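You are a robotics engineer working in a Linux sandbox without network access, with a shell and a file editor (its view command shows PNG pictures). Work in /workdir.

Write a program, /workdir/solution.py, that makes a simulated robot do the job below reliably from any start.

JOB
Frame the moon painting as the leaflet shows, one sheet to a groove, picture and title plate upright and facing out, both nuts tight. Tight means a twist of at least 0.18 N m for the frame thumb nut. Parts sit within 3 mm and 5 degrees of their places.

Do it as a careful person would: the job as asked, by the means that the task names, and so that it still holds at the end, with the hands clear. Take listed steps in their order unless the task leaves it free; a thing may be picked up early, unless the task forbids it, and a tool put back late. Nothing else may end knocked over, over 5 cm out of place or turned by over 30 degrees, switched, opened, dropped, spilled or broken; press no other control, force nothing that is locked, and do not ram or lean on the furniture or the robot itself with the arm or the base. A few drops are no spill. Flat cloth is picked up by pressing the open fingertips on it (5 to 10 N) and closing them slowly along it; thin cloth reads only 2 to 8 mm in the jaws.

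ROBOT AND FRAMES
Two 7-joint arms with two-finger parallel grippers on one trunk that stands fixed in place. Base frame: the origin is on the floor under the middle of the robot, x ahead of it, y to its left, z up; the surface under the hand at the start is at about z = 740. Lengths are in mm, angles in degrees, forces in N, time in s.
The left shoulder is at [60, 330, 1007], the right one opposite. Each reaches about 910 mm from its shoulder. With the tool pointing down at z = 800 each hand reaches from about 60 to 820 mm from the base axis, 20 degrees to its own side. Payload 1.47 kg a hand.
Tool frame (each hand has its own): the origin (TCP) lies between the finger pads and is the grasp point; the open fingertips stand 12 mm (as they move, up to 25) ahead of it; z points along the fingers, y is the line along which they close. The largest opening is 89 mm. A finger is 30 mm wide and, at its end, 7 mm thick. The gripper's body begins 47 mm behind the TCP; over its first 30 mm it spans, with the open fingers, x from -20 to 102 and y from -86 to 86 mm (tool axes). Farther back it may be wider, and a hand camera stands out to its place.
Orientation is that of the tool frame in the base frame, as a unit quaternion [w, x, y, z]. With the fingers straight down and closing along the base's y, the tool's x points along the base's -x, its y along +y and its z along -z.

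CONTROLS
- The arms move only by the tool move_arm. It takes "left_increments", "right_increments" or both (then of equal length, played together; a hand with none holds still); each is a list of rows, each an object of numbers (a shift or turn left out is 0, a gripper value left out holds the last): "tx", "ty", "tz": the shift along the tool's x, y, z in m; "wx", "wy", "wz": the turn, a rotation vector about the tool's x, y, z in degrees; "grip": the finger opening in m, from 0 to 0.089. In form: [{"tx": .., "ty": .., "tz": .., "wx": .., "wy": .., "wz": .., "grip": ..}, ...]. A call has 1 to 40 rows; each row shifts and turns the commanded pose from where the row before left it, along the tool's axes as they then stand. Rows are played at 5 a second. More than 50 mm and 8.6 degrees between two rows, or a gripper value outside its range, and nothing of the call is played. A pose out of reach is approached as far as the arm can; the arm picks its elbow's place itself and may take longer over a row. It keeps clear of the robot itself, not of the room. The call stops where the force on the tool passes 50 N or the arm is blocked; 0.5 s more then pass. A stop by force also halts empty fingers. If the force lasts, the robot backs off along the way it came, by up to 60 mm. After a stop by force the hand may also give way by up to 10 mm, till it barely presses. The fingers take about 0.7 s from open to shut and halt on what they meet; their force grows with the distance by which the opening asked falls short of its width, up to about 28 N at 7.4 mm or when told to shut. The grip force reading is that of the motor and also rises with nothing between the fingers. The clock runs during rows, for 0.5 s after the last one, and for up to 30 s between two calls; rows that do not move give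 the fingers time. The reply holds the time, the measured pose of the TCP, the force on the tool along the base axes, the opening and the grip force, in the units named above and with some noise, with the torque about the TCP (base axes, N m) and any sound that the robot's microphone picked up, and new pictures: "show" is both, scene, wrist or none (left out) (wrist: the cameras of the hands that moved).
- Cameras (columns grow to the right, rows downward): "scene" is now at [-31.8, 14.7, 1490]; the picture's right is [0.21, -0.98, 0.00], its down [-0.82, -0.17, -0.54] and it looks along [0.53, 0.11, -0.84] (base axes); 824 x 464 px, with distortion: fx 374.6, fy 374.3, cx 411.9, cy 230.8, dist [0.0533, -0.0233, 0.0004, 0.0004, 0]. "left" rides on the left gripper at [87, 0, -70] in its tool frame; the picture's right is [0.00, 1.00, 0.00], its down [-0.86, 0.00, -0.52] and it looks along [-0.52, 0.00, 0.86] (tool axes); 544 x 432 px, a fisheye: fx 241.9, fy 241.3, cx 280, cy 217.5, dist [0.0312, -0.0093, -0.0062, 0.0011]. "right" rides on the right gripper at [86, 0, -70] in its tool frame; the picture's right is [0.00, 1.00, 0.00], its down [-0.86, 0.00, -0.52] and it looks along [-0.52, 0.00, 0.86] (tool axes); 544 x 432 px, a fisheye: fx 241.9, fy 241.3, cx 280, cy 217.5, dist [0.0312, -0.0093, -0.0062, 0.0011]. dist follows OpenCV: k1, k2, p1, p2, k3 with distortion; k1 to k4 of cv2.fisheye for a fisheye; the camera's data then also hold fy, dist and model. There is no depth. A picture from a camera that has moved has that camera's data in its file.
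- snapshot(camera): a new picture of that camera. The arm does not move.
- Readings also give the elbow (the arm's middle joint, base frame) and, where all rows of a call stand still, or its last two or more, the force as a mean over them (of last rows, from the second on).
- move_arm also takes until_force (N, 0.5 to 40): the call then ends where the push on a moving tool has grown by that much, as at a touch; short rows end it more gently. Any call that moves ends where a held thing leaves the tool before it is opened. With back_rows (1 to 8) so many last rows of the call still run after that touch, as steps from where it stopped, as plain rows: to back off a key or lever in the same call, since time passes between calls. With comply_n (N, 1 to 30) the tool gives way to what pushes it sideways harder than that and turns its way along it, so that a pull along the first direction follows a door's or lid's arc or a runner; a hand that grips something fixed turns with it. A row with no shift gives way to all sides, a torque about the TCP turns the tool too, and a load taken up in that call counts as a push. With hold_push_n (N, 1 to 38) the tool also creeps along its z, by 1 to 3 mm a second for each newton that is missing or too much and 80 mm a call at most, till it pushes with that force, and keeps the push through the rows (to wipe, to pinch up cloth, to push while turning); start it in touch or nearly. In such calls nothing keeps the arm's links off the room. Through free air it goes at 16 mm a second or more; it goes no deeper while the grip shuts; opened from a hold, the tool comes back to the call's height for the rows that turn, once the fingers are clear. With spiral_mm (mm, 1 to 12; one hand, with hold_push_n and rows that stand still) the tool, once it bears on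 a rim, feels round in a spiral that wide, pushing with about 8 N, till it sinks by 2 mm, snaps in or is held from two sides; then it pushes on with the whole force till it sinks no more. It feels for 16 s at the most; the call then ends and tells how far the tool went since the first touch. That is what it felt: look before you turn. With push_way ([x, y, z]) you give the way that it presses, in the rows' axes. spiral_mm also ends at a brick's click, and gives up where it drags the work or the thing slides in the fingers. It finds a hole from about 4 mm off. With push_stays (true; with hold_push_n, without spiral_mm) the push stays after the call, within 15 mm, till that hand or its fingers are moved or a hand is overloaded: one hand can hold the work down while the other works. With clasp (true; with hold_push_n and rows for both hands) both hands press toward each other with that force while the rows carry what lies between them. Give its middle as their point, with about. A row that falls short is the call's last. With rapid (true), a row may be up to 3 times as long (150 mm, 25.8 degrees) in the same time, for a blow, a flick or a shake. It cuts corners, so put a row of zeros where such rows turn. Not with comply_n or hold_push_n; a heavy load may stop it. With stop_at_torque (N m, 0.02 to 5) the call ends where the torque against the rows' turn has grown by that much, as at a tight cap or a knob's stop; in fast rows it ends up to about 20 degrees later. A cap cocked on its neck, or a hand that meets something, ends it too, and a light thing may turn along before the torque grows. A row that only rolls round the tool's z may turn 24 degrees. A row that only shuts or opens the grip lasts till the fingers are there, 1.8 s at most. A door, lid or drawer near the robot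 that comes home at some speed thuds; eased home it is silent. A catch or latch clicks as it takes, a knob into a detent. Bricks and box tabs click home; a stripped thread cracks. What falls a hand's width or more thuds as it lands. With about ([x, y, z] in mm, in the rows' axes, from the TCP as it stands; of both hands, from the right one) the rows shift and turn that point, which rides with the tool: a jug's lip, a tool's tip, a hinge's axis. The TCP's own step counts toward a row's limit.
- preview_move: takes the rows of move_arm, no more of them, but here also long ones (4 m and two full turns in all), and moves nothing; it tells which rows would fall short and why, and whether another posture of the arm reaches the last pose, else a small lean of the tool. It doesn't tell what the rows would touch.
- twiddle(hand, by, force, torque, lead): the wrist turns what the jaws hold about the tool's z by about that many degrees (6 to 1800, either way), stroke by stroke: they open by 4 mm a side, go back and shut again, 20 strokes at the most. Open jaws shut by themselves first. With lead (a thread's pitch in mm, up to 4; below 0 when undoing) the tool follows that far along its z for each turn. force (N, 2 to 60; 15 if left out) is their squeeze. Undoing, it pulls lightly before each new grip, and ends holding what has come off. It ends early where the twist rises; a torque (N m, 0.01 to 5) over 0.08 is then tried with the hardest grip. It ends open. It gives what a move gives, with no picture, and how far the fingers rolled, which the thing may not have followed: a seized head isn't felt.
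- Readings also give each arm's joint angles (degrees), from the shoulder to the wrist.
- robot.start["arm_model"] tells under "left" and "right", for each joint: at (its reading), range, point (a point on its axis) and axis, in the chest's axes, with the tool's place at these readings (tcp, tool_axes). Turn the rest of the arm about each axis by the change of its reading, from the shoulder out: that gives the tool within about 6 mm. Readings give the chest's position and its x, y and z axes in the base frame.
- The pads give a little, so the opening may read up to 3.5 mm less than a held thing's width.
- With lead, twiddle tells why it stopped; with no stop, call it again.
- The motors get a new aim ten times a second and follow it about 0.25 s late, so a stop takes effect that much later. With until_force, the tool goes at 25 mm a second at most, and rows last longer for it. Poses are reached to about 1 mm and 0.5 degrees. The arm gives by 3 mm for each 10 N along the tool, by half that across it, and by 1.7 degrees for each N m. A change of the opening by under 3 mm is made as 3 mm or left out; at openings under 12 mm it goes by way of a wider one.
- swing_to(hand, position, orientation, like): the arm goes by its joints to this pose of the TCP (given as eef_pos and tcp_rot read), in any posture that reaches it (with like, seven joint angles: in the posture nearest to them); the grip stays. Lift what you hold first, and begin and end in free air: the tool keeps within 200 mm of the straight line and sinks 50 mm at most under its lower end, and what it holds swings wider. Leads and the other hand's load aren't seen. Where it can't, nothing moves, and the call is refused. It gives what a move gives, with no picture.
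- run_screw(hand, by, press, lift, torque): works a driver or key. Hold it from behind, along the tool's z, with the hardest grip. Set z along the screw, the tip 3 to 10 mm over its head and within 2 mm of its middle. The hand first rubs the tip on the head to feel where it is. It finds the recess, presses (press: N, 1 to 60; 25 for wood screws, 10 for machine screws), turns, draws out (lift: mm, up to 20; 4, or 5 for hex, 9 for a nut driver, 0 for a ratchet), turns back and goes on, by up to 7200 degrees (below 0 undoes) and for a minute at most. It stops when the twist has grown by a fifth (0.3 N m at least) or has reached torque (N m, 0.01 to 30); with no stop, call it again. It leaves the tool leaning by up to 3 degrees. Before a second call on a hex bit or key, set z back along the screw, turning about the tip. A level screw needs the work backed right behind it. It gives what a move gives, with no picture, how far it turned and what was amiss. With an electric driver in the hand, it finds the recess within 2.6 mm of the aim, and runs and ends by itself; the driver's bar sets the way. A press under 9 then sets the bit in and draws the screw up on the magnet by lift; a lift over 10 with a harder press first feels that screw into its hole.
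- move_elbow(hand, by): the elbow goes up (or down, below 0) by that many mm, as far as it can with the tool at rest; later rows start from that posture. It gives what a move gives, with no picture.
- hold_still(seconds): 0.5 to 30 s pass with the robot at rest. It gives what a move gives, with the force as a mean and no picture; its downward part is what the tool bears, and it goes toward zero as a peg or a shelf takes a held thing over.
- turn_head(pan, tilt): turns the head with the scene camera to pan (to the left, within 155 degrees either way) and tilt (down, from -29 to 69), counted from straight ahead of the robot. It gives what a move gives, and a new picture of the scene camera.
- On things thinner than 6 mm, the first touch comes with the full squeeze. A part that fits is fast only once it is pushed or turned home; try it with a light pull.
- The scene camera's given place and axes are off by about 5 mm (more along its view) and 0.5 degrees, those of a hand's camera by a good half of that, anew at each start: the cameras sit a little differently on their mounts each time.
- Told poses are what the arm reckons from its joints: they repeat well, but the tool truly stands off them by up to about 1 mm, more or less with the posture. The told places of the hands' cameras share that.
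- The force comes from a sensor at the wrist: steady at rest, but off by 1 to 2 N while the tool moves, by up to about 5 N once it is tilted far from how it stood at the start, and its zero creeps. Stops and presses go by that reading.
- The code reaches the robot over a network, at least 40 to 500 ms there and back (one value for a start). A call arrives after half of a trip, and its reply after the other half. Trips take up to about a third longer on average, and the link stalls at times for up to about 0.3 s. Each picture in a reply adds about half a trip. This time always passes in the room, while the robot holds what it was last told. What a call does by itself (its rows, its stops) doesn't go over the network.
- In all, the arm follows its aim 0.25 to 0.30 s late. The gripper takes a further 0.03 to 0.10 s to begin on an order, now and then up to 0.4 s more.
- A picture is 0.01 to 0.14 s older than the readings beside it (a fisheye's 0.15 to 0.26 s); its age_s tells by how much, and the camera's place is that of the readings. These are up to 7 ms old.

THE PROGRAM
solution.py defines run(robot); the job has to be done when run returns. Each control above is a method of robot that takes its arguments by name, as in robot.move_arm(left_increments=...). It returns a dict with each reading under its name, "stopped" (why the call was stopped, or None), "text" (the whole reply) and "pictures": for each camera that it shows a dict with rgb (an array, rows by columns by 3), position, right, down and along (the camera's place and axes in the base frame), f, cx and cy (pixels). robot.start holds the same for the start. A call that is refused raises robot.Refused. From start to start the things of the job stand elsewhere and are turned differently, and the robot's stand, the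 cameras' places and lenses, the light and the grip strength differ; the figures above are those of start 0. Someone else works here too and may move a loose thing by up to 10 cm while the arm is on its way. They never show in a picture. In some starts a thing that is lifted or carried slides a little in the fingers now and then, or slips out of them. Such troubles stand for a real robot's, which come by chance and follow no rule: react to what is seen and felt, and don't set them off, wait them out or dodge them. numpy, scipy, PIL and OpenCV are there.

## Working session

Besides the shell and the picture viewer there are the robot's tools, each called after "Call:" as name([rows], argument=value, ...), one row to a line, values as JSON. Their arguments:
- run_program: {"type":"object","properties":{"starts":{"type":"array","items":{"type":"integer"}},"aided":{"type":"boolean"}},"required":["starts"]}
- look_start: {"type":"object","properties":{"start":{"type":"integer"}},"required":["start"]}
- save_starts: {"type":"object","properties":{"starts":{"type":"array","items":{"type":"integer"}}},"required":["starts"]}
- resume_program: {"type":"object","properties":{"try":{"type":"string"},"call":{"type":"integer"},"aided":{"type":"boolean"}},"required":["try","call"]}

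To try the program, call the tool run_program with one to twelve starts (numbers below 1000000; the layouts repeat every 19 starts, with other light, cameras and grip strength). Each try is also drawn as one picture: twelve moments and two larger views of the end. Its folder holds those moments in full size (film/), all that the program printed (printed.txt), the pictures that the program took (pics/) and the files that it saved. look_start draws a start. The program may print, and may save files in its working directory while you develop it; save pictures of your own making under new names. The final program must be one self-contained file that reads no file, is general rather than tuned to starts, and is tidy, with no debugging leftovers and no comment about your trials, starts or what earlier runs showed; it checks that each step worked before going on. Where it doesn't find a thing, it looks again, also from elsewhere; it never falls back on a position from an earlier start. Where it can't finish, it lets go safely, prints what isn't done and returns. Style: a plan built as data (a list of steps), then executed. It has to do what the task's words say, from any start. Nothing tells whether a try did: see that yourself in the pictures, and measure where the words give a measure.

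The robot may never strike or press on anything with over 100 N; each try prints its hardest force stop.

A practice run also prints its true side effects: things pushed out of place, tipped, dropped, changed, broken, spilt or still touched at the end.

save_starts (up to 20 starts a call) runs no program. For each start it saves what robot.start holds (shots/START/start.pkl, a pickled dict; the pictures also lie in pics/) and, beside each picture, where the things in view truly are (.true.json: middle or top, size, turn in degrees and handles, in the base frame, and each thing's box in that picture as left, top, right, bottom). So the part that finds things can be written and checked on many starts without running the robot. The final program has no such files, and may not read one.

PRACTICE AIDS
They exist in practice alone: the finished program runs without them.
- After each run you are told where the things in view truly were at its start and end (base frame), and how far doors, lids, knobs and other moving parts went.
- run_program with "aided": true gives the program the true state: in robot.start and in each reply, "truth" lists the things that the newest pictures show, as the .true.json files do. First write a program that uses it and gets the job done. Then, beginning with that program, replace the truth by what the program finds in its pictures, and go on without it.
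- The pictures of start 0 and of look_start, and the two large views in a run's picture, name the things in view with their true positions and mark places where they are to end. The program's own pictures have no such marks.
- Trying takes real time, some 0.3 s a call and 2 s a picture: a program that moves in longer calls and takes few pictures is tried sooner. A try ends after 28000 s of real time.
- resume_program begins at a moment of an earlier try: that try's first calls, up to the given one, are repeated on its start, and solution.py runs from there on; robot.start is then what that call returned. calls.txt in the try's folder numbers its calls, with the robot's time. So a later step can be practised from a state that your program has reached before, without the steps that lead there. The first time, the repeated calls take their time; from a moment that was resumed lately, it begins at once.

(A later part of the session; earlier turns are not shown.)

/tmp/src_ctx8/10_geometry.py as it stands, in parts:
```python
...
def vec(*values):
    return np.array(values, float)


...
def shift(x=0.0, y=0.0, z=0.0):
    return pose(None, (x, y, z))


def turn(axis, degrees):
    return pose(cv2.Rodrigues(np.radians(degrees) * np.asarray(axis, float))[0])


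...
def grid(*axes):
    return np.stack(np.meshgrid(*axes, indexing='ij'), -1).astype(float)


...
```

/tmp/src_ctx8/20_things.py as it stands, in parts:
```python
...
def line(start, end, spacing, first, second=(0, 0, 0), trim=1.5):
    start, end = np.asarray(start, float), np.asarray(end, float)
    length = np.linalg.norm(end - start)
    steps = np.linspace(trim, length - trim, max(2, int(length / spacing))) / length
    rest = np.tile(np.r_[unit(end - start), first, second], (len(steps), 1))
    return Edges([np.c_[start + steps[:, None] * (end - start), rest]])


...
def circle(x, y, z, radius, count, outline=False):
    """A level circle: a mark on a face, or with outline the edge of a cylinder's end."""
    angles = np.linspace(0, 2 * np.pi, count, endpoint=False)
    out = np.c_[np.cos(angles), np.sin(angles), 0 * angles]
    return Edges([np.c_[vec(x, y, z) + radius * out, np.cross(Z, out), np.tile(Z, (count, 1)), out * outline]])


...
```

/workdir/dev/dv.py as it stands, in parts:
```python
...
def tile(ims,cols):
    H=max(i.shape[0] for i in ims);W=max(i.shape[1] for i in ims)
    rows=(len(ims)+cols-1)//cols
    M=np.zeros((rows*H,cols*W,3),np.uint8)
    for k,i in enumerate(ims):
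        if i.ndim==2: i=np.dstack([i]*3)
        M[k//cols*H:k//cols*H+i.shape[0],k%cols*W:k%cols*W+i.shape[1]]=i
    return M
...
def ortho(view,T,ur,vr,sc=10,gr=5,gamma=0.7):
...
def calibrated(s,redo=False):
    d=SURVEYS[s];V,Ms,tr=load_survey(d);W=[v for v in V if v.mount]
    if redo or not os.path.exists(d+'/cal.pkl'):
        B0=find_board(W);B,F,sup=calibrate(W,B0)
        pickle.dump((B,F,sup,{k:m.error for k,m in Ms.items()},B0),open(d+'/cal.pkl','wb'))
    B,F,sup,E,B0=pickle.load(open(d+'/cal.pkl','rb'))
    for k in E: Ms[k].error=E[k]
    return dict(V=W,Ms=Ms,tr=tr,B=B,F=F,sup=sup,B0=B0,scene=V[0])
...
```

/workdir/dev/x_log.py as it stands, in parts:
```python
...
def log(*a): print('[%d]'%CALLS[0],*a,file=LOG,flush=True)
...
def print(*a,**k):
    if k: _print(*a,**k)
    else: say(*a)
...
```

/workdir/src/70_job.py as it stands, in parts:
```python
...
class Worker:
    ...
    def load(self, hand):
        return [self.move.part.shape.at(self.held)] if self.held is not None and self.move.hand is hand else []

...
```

View /tmp/a.png

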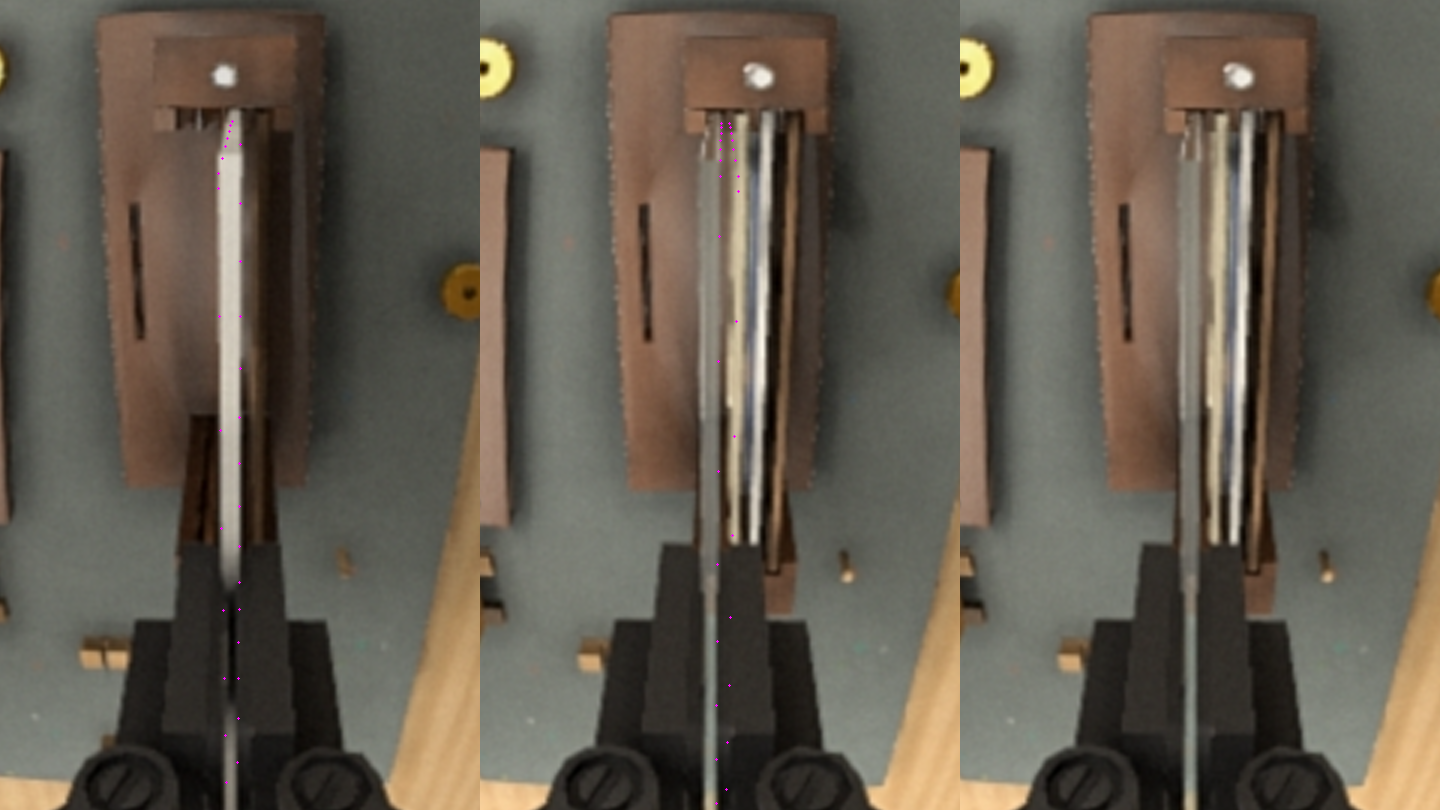

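```bash
cd /workdir/dev && cat > t_sheetstat2.py <<'EOF'
import glob,re,sys,numpy as np,pickle
np.set_printoptions(precision=1,suppress=True,linewidth=200)
def nums(s): return np.array([float(x) for x in s.split()])
T=[];D={}
for d in sorted(glob.glob('/workdir/runs/03[2-9]*')+glob.glob('/workdir/runs/04*')):
    try: L=open(d+'/log.txt').read().split('\n')
    except: continue
    foot=None;name=None;fb=0;last=-1;k=0;out=[]
    for l in L:
        if 'TAKE' in l:
            m=re.search(r'TAKE (backing board|painting|mount|pane|nut|plate|side|rail) (\w)',l);name=m[1];hand=m[2];k+=1;first=True;n_try=0
        elif 'foot/line_up' in l and 'err' in l:
            n=l.split()[0];s=float(re.search(r'sup ([\d.]+)',l)[1])
            if n!=last or s>fb+0.03: foot=nums(re.search(r'err \[([^\]]*)\]',l)[1]);fb=s;last=n
        elif 'held v' in l and 'err' in l:
            held=nums(re.search(r'err \[([^\]]*)\]',l)[1])
            if first and name in('backing board','painting','mount','pane'):
                m=re.search(r' d \[([^\]]*)\] \[([^\]]*)\]',l);out.append('%s%s %.1f/%.1f/%.1f'%(name[:4],hand.upper(),nums(m[1])[1],*nums(m[2])[[0,2]]))
            first=False
        elif 'LOWER' in l and name:
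            at=nums(re.search(r' at \[([^\]]*)\]',l)[1]);aim=nums(re.search(r'aim \[([^\]]*)\]',l)[1]);tn=nums(re.search(r'turn \[([^\]]*)\]',l)[1])
            T.append(dict(run=d[-11:],k=k,n=n_try,name=name,hand=hand,ok='True' in l,at=at,aim=aim,rel=(held-foot)[:2],turn=tn,b=None));n_try+=1
        elif 'BEARS' in l: T[-1]['b']=float(l.split()[2])
    print(d[-11:],' '.join(out))
pickle.dump(T,open('/tmp/tries.pkl','wb'))
for grp in (('backing board','painting','mount','pane'),('nut',),('plate',)):
  for h in 'lr':
    S=[t for t in T if t['name'] in grp and t['hand']==h]
    if not S: continue
    F=[t for t in S if not t['ok']]
    print(grp[0],h,len(S),'ok',len(S)-len(F),'first ok %d/%d'%(sum(t['ok'] for t in S if t['n']==0),sum(t['n']==0 for t in S)))
    if F: print('  at-aim (failed) first',np.mean([t['at'][:2]-t['aim'] for t in F if t['n']==0],0),'later',np.mean([t['at'][:2]-t['aim'] for t in F if t['n']] or [[0,0]],0),'sd',np.std([t['at'][:2]-t['aim'] for t in F],0))
    print('  at of successes',np.mean([t['at'][:2] for t in S if t['ok']],0),np.std([t['at'][:2] for t in S if t['ok']],0))
EOF
python3 t_sheetstat2.py
```

```text
032_start38 backL 0.7/0.1/0.1 backL 0.7/0.1/0.2 painR -0.3/0.1/-0.0 mounR 0.6/-0.2/-0.0 paneR 0.0/-0.2/0.0
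032_start43 backL 0.1/-0.1/0.1 painL 0.0/0.0/0.0 painL -0.0/-0.1/-0.0 mounL -0.2/-0.0/-0.0 mounL -0.1/0.0/0.0 mounL -0.1/0.0/-0.0 mounL -0.1/-0.1/-0.0 mounL -0.1/-0.0/-0.0 paneL 0.1/-0.0/0.1
033_start39 backL 0.7/0.0/0.0 painL 0.4/0.2/-0.1 mounL 0.7/0.2/0.1 paneL 0.8/0.2/-0.1
033_start40 backL 0.4/-0.0/-0.1 painL 0.3/-0.1/-0.1 mounL 0.4/-0.2/-0.1 paneL 0.3/0.0/0.1
033_start42 backL 0.5/0.1/0.3 painL 0.7/0.2/0.1 mounL 1.0/-0.0/0.2 paneL 0.3/0.3/0.2
033_start43 backL 0.1/-0.0/0.1 painL -0.0/-0.0/-0.0 mounL -0.0/-0.0/-0.0 paneL 0.1/-0.0/0.1
033_start44 backL 0.0/-0.0/0.2 painL 0.1/-0.0/-0.0 painL 0.1/-0.0/-0.1 painL 0.4/-0.2/0.0
033_start46 backL 0.7/0.1/-0.0 painL 0.6/0.2/0.1 mounL 0.7/0.1/-0.0 paneL 0.4/0.2/-0.2
033_start50 backL -0.0/0.0/0.0 painL 0.2/-0.1/0.0 mounL 0.1/0.0/0.0 paneL 0.2/-0.1/0.1
033_start53 backL 1.1/0.1/0.3 painL 1.0/0.2/0.3 mounL 1.0/0.2/0.3 paneL 1.1/0.1/0.1
034_start38 backL 0.4/0.1/0.4 painL 0.7/0.2/0.2 mounL 0.7/0.1/0.3 paneL 0.5/0.3/0.1
034_start40 backL 0.5/-0.0/-0.0 painL 0.4/-0.1/-0.1 mounL 0.4/-0.2/-0.1 paneL 0.4/0.0/0.1
034_start44 backL -0.0/0.0/0.1 painL -0.1/-0.1/-0.0 mounL -0.1/-0.1/0.1 paneL 0.0/0.2/0.0
034_start45 backL -0.2/0.2/0.0 painL -0.1/0.0/0.0 mounL -0.2/0.0/-0.0 paneL 0.1/0.0/0.2
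034_start47 backL -0.4/-0.0/-0.1 painL -0.4/0.1/-0.1 mounL -0.7/0.1/-0.2 paneL -0.5/0.0/-0.1
034_start54 backL 0.7/0.0/0.0 painL 0.6/0.0/-0.1 mounL 0.6/0.1/-0.0 paneL 0.7/-0.0/0.0
035_start48 backL -0.4/0.0/0.1 painL -0.3/-0.2/0.1 mounL -0.3/-0.2/0.2
035_start49 
035_start51 backL -0.5/0.2/0.2 backL -0.3/0.3/-0.2 backL -0.2/0.3/-0.2 painR -1.0/0.2/0.0 painL -0.2/0.4/-0.1 mounL 0.0/0.2/-0.0 paneL 0.0/-0.0/-0.0
035_start52 backL -0.3/-0.0/0.0 painR 0.6/-0.1/0.1 painR -1.3/-0.3/-0.0 mounL -0.4/0.0/-0.1 mounL -0.6/0.0/-0.1 paneR 0.7/-0.1/0.2 paneR 0.5/-0.0/-0.1 paneR 0.8/-0.1/0.2
backing board l 126 ok 67 first ok 43/67
  at-aim (failed) first [ 0.5 -0.1] later [ 0.3 -0.2] sd [0.4 0.5]
  at of successes [-0.2 -0.1] [0.5 0.7]
backing board r 22 ok 5 first ok 2/6
  at-aim (failed) first [-0.2  0.3] later [0.2 0.4] sd [0.4 0.5]
  at of successes [0.1 1. ] [0.5 0.9]
nut l 63 ok 30 first ok 19/30
  at-aim (failed) first [ 0.5 -0.1] later [ 0.5 -0.2] sd [0.4 0.4]
  at of successes [-0.   0.2] [0.8 0.8]
nut r 7 ok 4 first ok 2/4
  at-aim (failed) first [0.5 0.3] later [0.8 0. ] sd [0.4 0.2]
  at of successes [-0.1  0.4] [1.1 0.9]
plate r 46 ok 15 first ok 8/15
  at-aim (failed) first [ 0.6 -0.1] later [0.2 0. ] sd [0.5 0.6]
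  at of successes [ 0.3 -0.5] [0.4 0.8]
```

```bash
cd /workdir/dev && cat > /tmp/p.py <<'EOF'
import pickle,numpy as np,cv2
T=pickle.load(open('/tmp/tries.pkl','rb'))
ims=[]
for grp in (('backing board','painting','mount','pane'),('nut',),('plate',)):
    im=np.full((480,400,3),255,np.uint8)
    for a in range(-5,6):
        cv2.line(im,(200+a*45,0),(200+a*45,480),(200,200,200) if a else (0,0,0),1);cv2.line(im,(0,240+a*45),(400,240+a*45),(200,200,200) if a else (0,0,0),1)
    S=[t for t in T if t['name'] in grp]
    for t in S:
        rel=np.mean([q['rel'] for q in S if q['run']==t['run'] and q['k']==t['k']],0)
        u=t['at'][:2]-rel
        c=(0,160,0) if t['ok'] else (0,0,0) if t['b'] is None or abs(t['b'])<40 else (0,0,255) if t['b']>0 else (255,0,0)
        cv2.circle(im,(int(200+u[0]*45),int(240-u[1]*45)),3,c,-1)
    ims.append(im)
cv2.imwrite('/tmp/a.png',np.hstack(ims))
EOF
python3 /tmp/p.py
```

```text
(no output)
```

View /tmp/a.png

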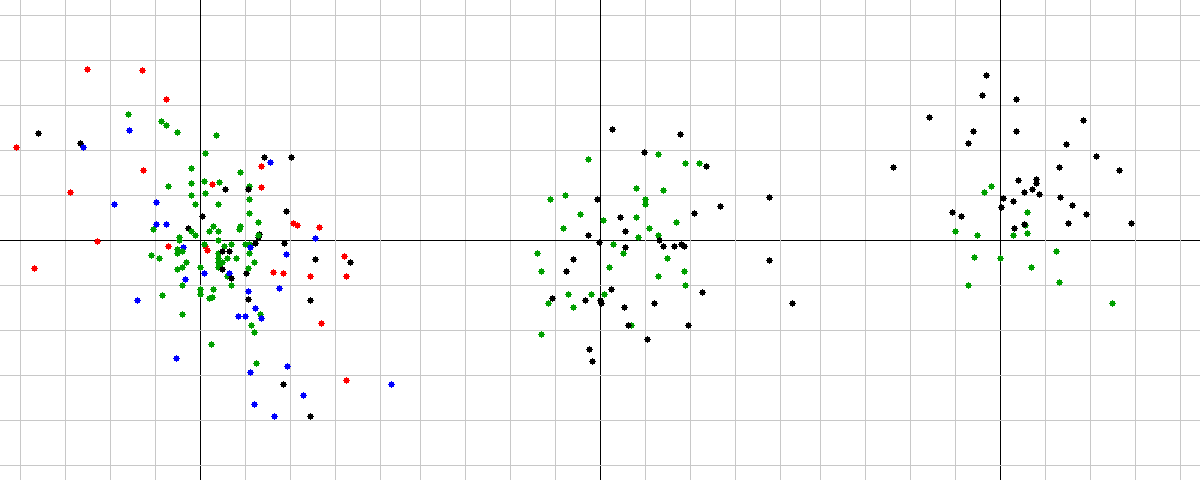

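```bash
cd /workdir/dev && cat > t_aims.py <<'EOF'
from dv import *
class Odds:
    SPOTS = grid(np.arange(-3, 3.1, 0.25), np.arange(-6, 6.1, 0.25))
    PLAY = vec(0.9, 1.1)
    def __init__(self,sd=(1.0,1.2),nu=2.5,k=0.85,b=0.7):
        self.odds = (1 + ((self.SPOTS / sd) ** 2).sum(-1) / 3) ** -nu;self.k=k;self.b=b
    def likeliest(self):
        return self.SPOTS.reshape(-1, 2)[ndimage.gaussian_filter(self.odds, 0.7 * self.PLAY / 0.25).argmax()]
    def rule_out(self, spot, bearing):
        across, along = np.moveaxis((spot - self.SPOTS) / self.PLAY, 2, 0)
        self.odds *= 1 - self.k * np.exp(-across ** 4 - along ** 4)
        self.odds *= 1 + self.b * np.tanh(bearing / 50) * np.tanh(along / 1.5) * np.exp(-(across/self.w) ** 2)
    w=2
def trial(rng,mode,kind,n=12,**k):
    o=rng.normal((-0.3,0),(0.75,0.85))
    r=rng.random()
    if r<0.05: o[0]+=rng.choice([-1.6,1.6])
    elif r<0.10 and kind=='sheet': o[1]+=rng.normal(0,2.5)
    tol=vec(0.85,1.25) if kind=='sheet' else vec(0.85,0.85);felt=0;O=Odds(**k);bias=rng.normal((0.3,-0.1),0.25);devs=[vec(0,0)]
    for i in range(n):
        if mode=='old':
            L=RETRIES0 if kind=='sheet' else NUT0
            if i>=len(L): return 99
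            aim=vec(L[i][0],felt or L[i][1])
        else: aim=O.likeliest()-(np.mean(devs,0) if mode=='dev' else 0)
        at=aim+bias+rng.normal(0,0.4,2);d=(at-o)/tol
        if (np.abs(d).max()<1 if kind=='sheet' else np.hypot(*d)<1) and rng.random()>0.15: return i+1
        b=0
        if kind=='sheet':
            b=75*np.sign(d[1]) if abs(d[1])>1 and rng.random()<(0.9 if abs(d[0])<1 else 0.35) else rng.choice([-70,0,70])
            felt=np.clip(felt-np.clip(b/50,-1.4,1.4),-4.2,4.2)
        O.rule_out(at,b);devs.append(at-aim)
    return 99
RETRIES0 = ((0, 0), (0, 0), (0.9, 0), (-0.9, 0), (0, 1.2), (0, -1.2), (1.5, 0), (-1.5, 0))
NUT0 = ((0, 0), (-1.4, 0), (1.4, 0), (-0.7, 1.2), (0.7, -1.2), (-0.7, -1.2), (0.7, 1.2), (-2.6, 0), (2.6, 0))
for kind in ('sheet','nut'):
  for mode,k in (('old',{}),('new',{}),('dev',{}),('dev',dict(b=0)),('dev',dict(k=0.95)),('dev',dict(k=0.7)),('dev',dict(sd=(1.3,1.3)))):
    rng=np.random.default_rng(1);r=np.array([trial(rng,mode,kind,16,**k) for _ in range(2500)])
    print(kind,mode,k,'fail after 1,2,4,8,12,16:',np.round([100*(r>n).mean() for n in (1,2,4,8,12,16)],1))
EOF
python3 t_aims.py
```

```text
sheet old {} fail after 1,2,4,8,12,16: [64.9 48.6 31.9 16.7 16.7 16.7]
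sheet new {} fail after 1,2,4,8,12,16: [65.2 42.8 21.8  7.   2.9  1.5]
sheet dev {} fail after 1,2,4,8,12,16: [63.6 39.2 18.7  5.6  2.4  1.1]
sheet dev {'b': 0} fail after 1,2,4,8,12,16: [63.4 40.7 20.7  8.5  4.9  2.8]
sheet dev {'k': 0.95} fail after 1,2,4,8,12,16: [63.2 39.1 17.8  6.4  2.2  1.1]
sheet dev {'k': 0.7} fail after 1,2,4,8,12,16: [63.2 39.1 19.3  6.2  2.6  1.2]
sheet dev {'sd': (1.3, 1.3)} fail after 1,2,4,8,12,16: [63.3 38.8 17.5  5.6  2.1  1. ]
nut old {} fail after 1,2,4,8,12,16: [75.9 59.3 44.9 27.9 27.8 27.8]
nut new {} fail after 1,2,4,8,12,16: [75.8 58.2 38.4 20.8 13.8 10. ]
nut dev {} fail after 1,2,4,8,12,16: [75.5 57.8 36.8 20.2 13.3 10. ]
nut dev {'b': 0} fail after 1,2,4,8,12,16: [75.5 57.8 36.8 20.2 13.3 10. ]
nut dev {'k': 0.95} fail after 1,2,4,8,12,16: [75.6 58.6 39.  21.4 15.6 12.4]
nut dev {'k': 0.7} fail after 1,2,4,8,12,16: [75.6 57.  35.7 18.5 10.5  7.1]
nut dev {'sd': (1.3, 1.3)} fail after 1,2,4,8,12,16: [74.7 58.2 39.2 22.8 16.  12.9]
```

```bash
cd /workdir/dev && cat > /tmp/v.py <<'EOF'
import sys;sys.path.insert(0,'/workdir/dev')
from dv import *
ims=[]
for s in (19,20,21,23,24,25,26,27,30,33,34,35):
    c=calibrated(s);v=c['scene']
    ims.append(ortho(v,c['B']@shift(z=-12)@turn(Z,-90)@turn(X,180),(-650,650),(-450,350),sc=0.3,gr=0))
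    im=ims[-1]
    for x in (-160,-200,-250): cv2.line(im,(0,int((450-x)*0.3)),(20,int((450-x)*0.3)),(0,0,255),1)
cv2.imwrite('/tmp/a.png',tile(ims,3))
EOF
python3 /tmp/v.py; cd ..; grep -E "FOUND|NEAR|TAKE|sight " runs/035_start49/log.txt | awk '{n=substr($1,2)+0; if(n>=105)print}' | sed -E "s/ +/ /g; s/\('(rail|nut)[^)]*\),? ?//g" | cut -c1-150 | head -30
```

```text
[133] FOUND [('side', [52.0, -158.0, 56.0], 0, True), ] missing ['side']
[135] TAKE side left lean 0>0 slant 0 op 60 w 36 cost 0.0 at [ 51.5 -158.5 56.1] tilt 0 to [37.9 82.1 71.8] t0 cpu 142
[138] sight SIDE v [54] sup 0.88 n 122 d [-1.4 -2.2 -0. ] 1.4 err [-1. -1.8 -0.3] tilt 0.0/0
[141] sight SIDE v [55] sup 0.81 n 122 d [-0.1 -0.2 0.2] 0.9 err [-1.1 -2. -0.1] tilt 0.0/0
[248] FOUND [] missing ['side']
[275] FOUND [('side', [265.0, -62.0, 56.0], 92, False), ] missing []
[290] NEAR side True v [95, 96, 97, 98] at [266.7 -81.7 58.9] tilt 90 []
[290] TAKE side left lean 51>60 slant 0 op 49 w 25 cost 2.2 at [266.7 -81.7 58.9] tilt 90 to [-130. 270. 56.] t0 cpu 206
[293] sight SIDE v [99] sup 0.32 n 122 d [-0.6 -0.2 -1.1] 1.5 
[321] FOUND [] missing ['side']
[348] FOUND [('side', [269.0, -84.0, 55.0], 90, False), ] missing []
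[356] NEAR side True v [124, 125] at [269.1 -72.7 52.4] tilt 90 []
[384] FOUND [] missing ['side']
[411] FOUND [('side', [271.0, -83.0, 45.0], 90, False), ] missing []
[419] NEAR side True v [150, 151] at [268.4 -72.2 51.2] tilt 90 []
[420] TAKE side left lean 35>0 slant 0 op 35 w 25 cost 3.2 at [268.4 -72.2 51.2] tilt 90 to [-130. -330. 18.] t90 cpu 316
[423] sight SIDE v [152] sup 0.35 n 122 d [2.1 0.6 2.2] 1.4 
[450] FOUND [] missing ['side']
[476] FOUND [('side', [268.0, -61.0, 45.0], 90, False), ] missing []
[484] NEAR side False v [177, 178] at [267.6 -61.4 44.5] tilt 90 []
[510] FOUND [] missing ['side']
[536] FOUND [('side', [268.0, -62.0, 44.0], 90, False), ] missing []
[544] NEAR side False v [203, 204] at [268.4 -61.6 43.8] tilt 90 []
[570] FOUND [] missing ['side']
[596] FOUND [('side', [268.0, -84.0, 56.0], 90, False), ] missing []
[604] NEAR side False v [229, 230] at [268.3 -84.2 55.7] tilt 90 []
[630] FOUND [] missing ['side']
[656] FOUND [('side', [269.0, -84.0, 55.0], 90, False), ] missing []
[664] NEAR side True v [255, 256] at [268.9 -70. 51.8] tilt 90 []
[690] FOUND [] missing ['side']
```

View /tmp/a.png

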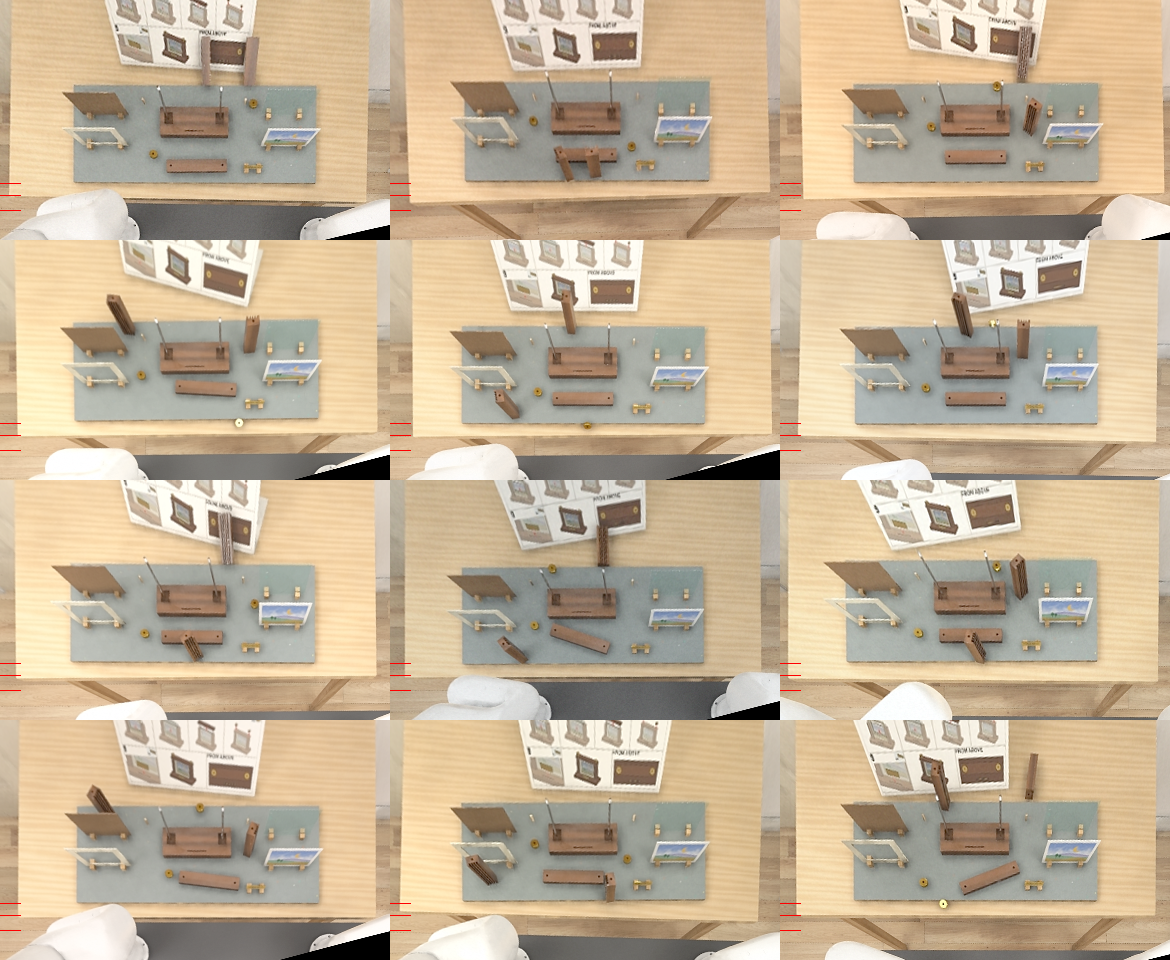

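```bash
cd /workdir; cp -r src /tmp/src_ctx9; wc -l src/*; cat src/00_head.py src/10_geometry.py src/20_things.py src/25_gripper.py
```

```text
    10 src/00_head.py
   168 src/10_geometry.py
   150 src/20_things.py
    31 src/25_gripper.py
   153 src/30_vision.py
    53 src/35_board.py
   112 src/40_search.py
    87 src/45_parts.py
   110 src/47_flats.py
   239 src/50_hand.py
   111 src/55_grasps.py
   283 src/60_scene.py
   403 src/70_job.py
   185 src/80_steps.py
    46 src/90_plan.py
  2141 total
"""Frame the moon painting as the leaflet shows."""

import functools
import itertools

import cv2
import numpy as np
from scipy import ndimage
from scipy.spatial.transform import Rotation

# ---------------------------------------------------------------- geometry
# Lengths are in mm and angles in degrees. A pose is a 4 x 4 matrix.

X, Y, Z = np.eye(3)


def vec(*values):
    return np.array(values, float)


def unit(v):
    return v / (np.linalg.norm(v, axis=-1, keepdims=True) + 1e-12)


def pose(axes=None, origin=(0, 0, 0)):
    T = np.eye(4)
    if axes is not None:
        T[:3, :3] = axes
    T[:3, 3] = origin
    return T


def shift(x=0.0, y=0.0, z=0.0):
    return pose(None, (x, y, z))


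def turn(axis, degrees):
    return pose(cv2.Rodrigues(np.radians(degrees) * np.asarray(axis, float))[0])


def nudge(step):
    """The pose that shifts by step[:3] and turns by the rotation vector step[3:]."""
    return pose(cv2.Rodrigues(np.radians(np.asarray(step[3:6], float)))[0], step[:3])


def inverse(T):
    return pose(T[:3, :3].T, -T[:3, :3].T @ T[:3, 3])


def place(T, points):
    return np.asarray(points, float) @ T[:3, :3].T + T[:3, 3]


def turn_vector(axes):
    return Rotation.from_matrix(axes[:3, :3]).as_rotvec(degrees=True)


def step_of(T):
    """The shift and the rotation vector of a pose."""
    return np.r_[T[:3, 3], turn_vector(T)]


def quaternion(T):
    return np.roll(Rotation.from_matrix(T[:3, :3]).as_quat(), 1).tolist()


def distance(S, T):
    return float(np.linalg.norm(S[:3, 3] - T[:3, 3]))


def offset(S, T):
    """The distance as seen from above."""
    return float(np.linalg.norm(S[:2, 3] - T[:2, 3]))


def angle(S, T):
    return float(np.linalg.norm(turn_vector(S[:3, :3].T @ T[:3, :3])))


def wrap(degrees):
    return (degrees + 180) % 360 - 180


def heading(v):
    return np.degrees(np.arctan2(v[..., 1], v[..., 0]))


def tilt(T):
    return np.degrees(np.arccos(np.clip(T[..., 2, 2], -1, 1)))


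def level(x, y, z, yaw):
    return shift(x, y, z) @ turn(Z, yaw)


def levelled(T, z=None):
    return level(T[0, 3], T[1, 3], T[2, 3] if z is None else z, heading(T[:3, 0]))


def raised(T, height):
    return shift(z=height) @ T


def ramp(values, none, full):
    return np.clip((values - none) / (full - none), 0, 1)


def grid(*axes):
    return np.stack(np.meshgrid(*axes, indexing='ij'), -1).astype(float)


class Box:
    """A cuboid from low to high in the frame T."""

    def __init__(self, low, high, T=None):
        self.low, self.high = np.minimum(low, high).astype(float), np.maximum(low, high).astype(float)
        self.T = np.eye(4) if T is None else T

    @property
    def middle(self):
        return self.T @ shift(*(self.low + self.high) / 2)

    @property
    def half(self):
        return (self.high - self.low) / 2

    def at(self, T):
        return Box(self.low, self.high, T @ self.T)

    def grown(self, margin):
        return Box(self.low - margin, self.high + margin, self.T)

    def local(self, points):
        return (points - self.T[:3, 3]) @ self.T[:3, :3]

    def gap(self, points):
        """Distance of each point from the box, below zero inside it."""
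        q = self.local(points)
        d = np.maximum(self.low - q, q - self.high)
        return np.linalg.norm(np.maximum(d, 0), axis=-1) + np.minimum(d.max(-1), 0)

    def hides(self, eye, points, slack=1.5):
        """Whether the box lies between the eye and each point."""
        start = self.local(eye)
        ray = self.local(points) - start
        ray = np.where(np.abs(ray) < 1e-9, 1e-9, ray)
        a, b = (self.low - start) / ray, (self.high - start) / ray
        enter, leave = np.minimum(a, b).max(-1), np.maximum(a, b).min(-1)
        return (enter < leave) & (leave > 0) & (enter < 1 - slack / np.linalg.norm(ray, axis=-1))

    def skin(self, spacing):
        """Points all over the box's faces."""
        counts = np.maximum(2, np.ceil((self.high - self.low) / spacing).astype(int) + 1)
        points = grid(*[np.linspace(a, b, n) for a, b, n in zip(self.low, self.high, counts)]).reshape(-1, 3)
        outer = (np.isclose(points, self.low) | np.isclose(points, self.high)).any(1)
        return place(self.T, points[outer])


def clearance(poses, boxes, obstacles, enough=30.0):
    """For each pose, the least gap between the boxes that ride on it and the obstacles."""
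    gaps = np.full(len(poses), enough)
    mine, my_half = np.asarray(poses)[:, None] @ [box.middle for box in boxes], np.array([box.half for box in boxes])
    theirs, their_half = np.array([box.middle for box in obstacles]), np.array([box.half for box in obstacles])
    my_span = (np.abs(mine[..., :3, :3]) * my_half[:, None]).sum(-1)
    their_span = (np.abs(theirs[:, :3, :3]) * their_half[:, None]).sum(-1)
    apart = np.abs(mine[:, :, None, :3, 3] - theirs[:, :3, 3]) - my_span[:, :, None] - their_span
    i, j, k = np.nonzero(apart.max(-1) < enough)
    a, b = mine[i, j, :3, :3].transpose(0, 2, 1), theirs[k, :3, :3].transpose(0, 2, 1)
    across = np.cross(a[:, :, None], b[:, None]).reshape(-1, 9, 3)
    across = np.where(np.linalg.norm(across, axis=2, keepdims=True) > 1e-3, unit(across), Z)
    ways = np.concatenate([a, b, across], 1)
    gap = (np.abs(ways @ (mine[i, j, :3, 3] - theirs[k, :3, 3])[..., None])
           - np.abs(ways @ a.transpose(0, 2, 1)) @ my_half[j, :, None]
           - np.abs(ways @ b.transpose(0, 2, 1)) @ their_half[k, :, None])
    np.minimum.at(gaps, i, gap.max((1, 2), initial=-np.inf))
    return gaps


# ---------------------------------------------------------------- edge models

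class Edges:
    """Points on the edges of a thing, with the edge's direction and the normals of its two faces.

    A point with two normals counts where it lies on the outline, one with a single normal (a rim,
    a mark) wherever its face is seen.
    """

    def __init__(self, rows=()):
        self.rows = np.vstack([np.zeros((0, 12)), *rows])
        self.points = self.rows[:, :3]

    def __add__(self, other):
        return Edges([self.rows, other.rows])

    def at(self, T):
        rows = (self.rows.reshape(-1, 3) @ T[:3, :3].T).reshape(-1, 12)
        rows[:, :3] += T[:3, 3]
        return Edges([rows])

    def where(self, test):
        return Edges([self.rows[test(*self.points.T)]])

    def seen_from(self, eye):
        points, along, first, second = np.split(self.rows, 4, axis=1)
        sight = unit(eye - points)
        a, b = (first * sight).sum(1), (second * sight).sum(1)
        keep = np.where(second.any(1), (a > 0) != (b > 0), a > 0.2)
        return points[keep], along[keep]


def line(start, end, spacing, first, second=(0, 0, 0), trim=1.5):
    start, end = np.asarray(start, float), np.asarray(end, float)
    length = np.linalg.norm(end - start)
    steps = np.linspace(trim, length - trim, max(2, int(length / spacing))) / length
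    rest = np.tile(np.r_[unit(end - start), first, second], (len(steps), 1))
    return Edges([np.c_[start + steps[:, None] * (end - start), rest]])


def rim(x, y, z, half_x, half_y, spacing):
    corners = [vec(x + a * half_x, y + b * half_y, z) for a, b in ((-1, -1), (1, -1), (1, 1), (-1, 1))]
    return sum((line(corners[i - 1], corners[i], spacing, Z) for i in range(4)), Edges())


def circle(x, y, z, radius, count, outline=False):
    """A level circle: a mark on a face, or with outline the edge of a cylinder's end."""
    angles = np.linspace(0, 2 * np.pi, count, endpoint=False)
    out = np.c_[np.cos(angles), np.sin(angles), 0 * angles]
    return Edges([np.c_[vec(x, y, z) + radius * out, np.cross(Z, out), np.tile(Z, (count, 1)), out * outline]])


def post(x, y, low, high, radius, spacing):
    """The outline of an upright cylinder."""
    out = [turn(Z, yaw)[:3, 0] for yaw in range(0, 360, 15)]
    feet = [vec(x, y, 0) + radius * unit(out[i - 1] + out[i]) for i in range(len(out))]
    return sum((line(foot + low * Z, foot + high * Z, spacing, out[i - 1], out[i]) for i, foot in enumerate(feet)), Edges())


def underneath(edges):
    """Edges that were drawn for a thing's top, mirrored to its bottom."""
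    return edges.at(np.diag([1, 1, -1, 1]))


def both_ends(edges):
    return edges + underneath(edges)


def box_edges(box, spacing):
    edges, ends = Edges(), (box.low, box.high)
    for i in range(3):
        j, k = (i + 1) % 3, (i + 2) % 3
        if box.high[i] - box.low[i] < 4:
            continue
        for a, b in itertools.product((0, 1), repeat=2):
            start, end = box.low.copy(), box.high.copy()
            start[j] = end[j] = ends[a][j]
            start[k] = end[k] = ends[b][k]
            edges += line(start, end, spacing, np.eye(3)[j] * (2 * a - 1), np.eye(3)[k] * (2 * b - 1))
    return edges.at(box.T)


class Shape(Box):
    """A kind of thing: its box, the edges that pictures show of it, and a few points on its outline."""

    def __init__(self, box, edges, outline=None):
        super().__init__(box.low, box.high, box.T)
        self.edges, self.outline = edges, outline or box_edges(box, box.half.sum() / 5)


def centred(*size):
    return Box(-vec(*size) / 2, vec(*size) / 2)


def lowest(shape, T):
    return (T[..., 2, :3] @ shape.edges.points.T).min(-1) + T[..., 2, 3]


def highest(shape, T):
    return (T[..., 2, :3] @ shape.edges.points.T).max(-1) + T[..., 2, 3]


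# ---------------------------------------------------------------- the things of the job
# The board's frame lies in the middle of its top, x away from the robot and z up. The foot's and the
# leaflet's lie on their bases, with the same axes. The other parts have theirs in their middles.

class Stand:
    """Two slotted blocks on the board that hold a flat thing on edge. Its frame lies on the slots' floor."""

    FLOOR = 4.0

    def __init__(self, x, y, apart, depth):
        self.T, self.depth = shift(x, y, self.FLOOR), depth
        self.boxes = [Box((-15.5, at - 7, -self.FLOOR), (15.5, at + 7, depth), self.T) for at in (apart, -apart)]
        self.edges = sum((rim(side, at, depth, 7, 7, 2) for side in (8.5, -8.5) for at in (apart, -apart)), Edges())


TABLE_HEIGHT = 740.0
BOARD = Shape(Box((-160, -400, -12), (160, 400, 0)), rim(0, 0, 0, 160, 400, 12))
SHEET_STANDS = [Stand(x, y, 50, 11) for x in (60, -40) for y in (290, -290)]
PLATE_STAND = Stand(-115, -190, 20, 5)
FIXTURES = ([box for stand in (*SHEET_STANDS, PLATE_STAND) for box in stand.boxes]
            + [Box((102, y - 3, 0), (108, y + 3, 22)) for y in (170, -170)])
LEAFLET = Shape(Box((0, -210, 0), (3, 210, 297), turn(Y, 27)), None)

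FOOT_ON_BOARD, FOOT_TOP, SIDE_TOP = shift(30), 21.5, 128.0
FRAME_X, ROD_Y, ROD_TOP, POCKET_Y = 8.0, 83.8, 153.0, 81.8
SLOT_X, FLOOR = -32.1, 16.0                         # pockets and slot have their floor at the same height
GROOVES = (9.75, 3.25, -3.25, -9.75)                # from the back of the frame to its front
FOOT = Shape(Box((-45, -110, 0), (45, 110, FOOT_TOP)),
             rim(0, 0, FOOT_TOP, 44.85, 109.9, 4) + rim(SLOT_X, 0, FOOT_TOP, 1.75, 31.25, 4).where(lambda x, y, z: abs(y) < 31))
FRAME_EDGES = sum((post(FRAME_X, y, 80, ROD_TOP, 2.5, 3) for y in (ROD_Y, -ROD_Y)), FOOT.edges)
RODS = [Box((FRAME_X - 3, y - 3, FLOOR), (FRAME_X + 3, y + 3, ROD_TOP)) for y in (ROD_Y, -ROD_Y)]

# A side has its grooves toward +x and their mouths at +z. A nut has its head at +z and a collar under it.
# The sheets and the plate face toward -x.
SIDE = Shape(centred(25, 36, 112), both_ends(circle(-2, 0, 56, 3.5, 16))
             + box_edges(centred(25, 36, 112), 3).where(lambda x, y, z: (x < 12) | (abs(y) > 13)))
SHEET = Shape(centred(2, 148, 105), box_edges(centred(2, 148, 105), 5))
RAIL = Shape(centred(40, 196, 14),
             both_ends(rim(0, 0, 7, 19.9, 97.9, 4) + circle(0, ROD_Y, 7, 2.9, 16) + circle(0, -ROD_Y, 7, 2.9, 16)))
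NUT_HEAD = circle(0, 0, 7, 12.7, 24, outline=True) + underneath(circle(0, 0, 2, 12.9, 24, outline=True))
NUT = Shape(centred(26, 26, 14),
            NUT_HEAD + post(0, 0, -2, 7, 13, 3) + circle(0, 0, 7, 12.5, 32) + both_ends(circle(0, 0, 7, 2.45, 12))
            + underneath(circle(0, 0, 2, 12.5, 32) + circle(0, 0, 7, 7, 16)), NUT_HEAD)
PLATE = Shape(centred(2, 60, 22), box_edges(centred(2, 60, 22), 2))

STANDS = {SHEET: SHEET_STANDS, PLATE: [PLATE_STAND]}        # the flat things, and where they can stand


# ---------------------------------------------------------------- the gripper

GRIPPER_BODY = [Box((-31, -56, -150), (31, 56, -47)),           # the housing
                Box((-59, -20, -140), (-25, 20, -76)),          # the cable's plug
                Box((25, -24, -115), (111, 24, -62)),           # the camera
                Box((-50, -50, -205), (50, 50, -110)),          # the wrist
                Box((-105, -105, -300), (105, 105, -205))]      # wherever the forearm may join it


def tip_reach(opening):
    """How far the fingertips stand ahead of the TCP."""
    return float(np.interp(opening, (0, 20, 36, 50, 70, 89), (24.2, 25.2, 24.8, 23.0, 18.7, 12.6)))


def finger_boxes(opening):
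    """Boxes round both fingers and their links, in the tool's frame."""
    half, tip = opening / 2, tip_reach(opening)
    knuckle = min(half + 52, 87)
    boxes = []
    for side in (1, -1):
        boxes.append(Box((-15, side * half, tip - 44), (15, side * (half + 7.5), tip)))
        boxes.append(Box((-9, side * half, tip - 44), (9, side * (half + 14), tip - 9)))
        boxes.append(Box((-12, side * half, -47), (12, side * (half + 27), tip - 33)))
        boxes.append(Box((-12, side * min(half, 22), -77), (12, side * knuckle, -30)))
    return boxes


def gripper_boxes(opening):
    return GRIPPER_BODY + finger_boxes(opening)
```

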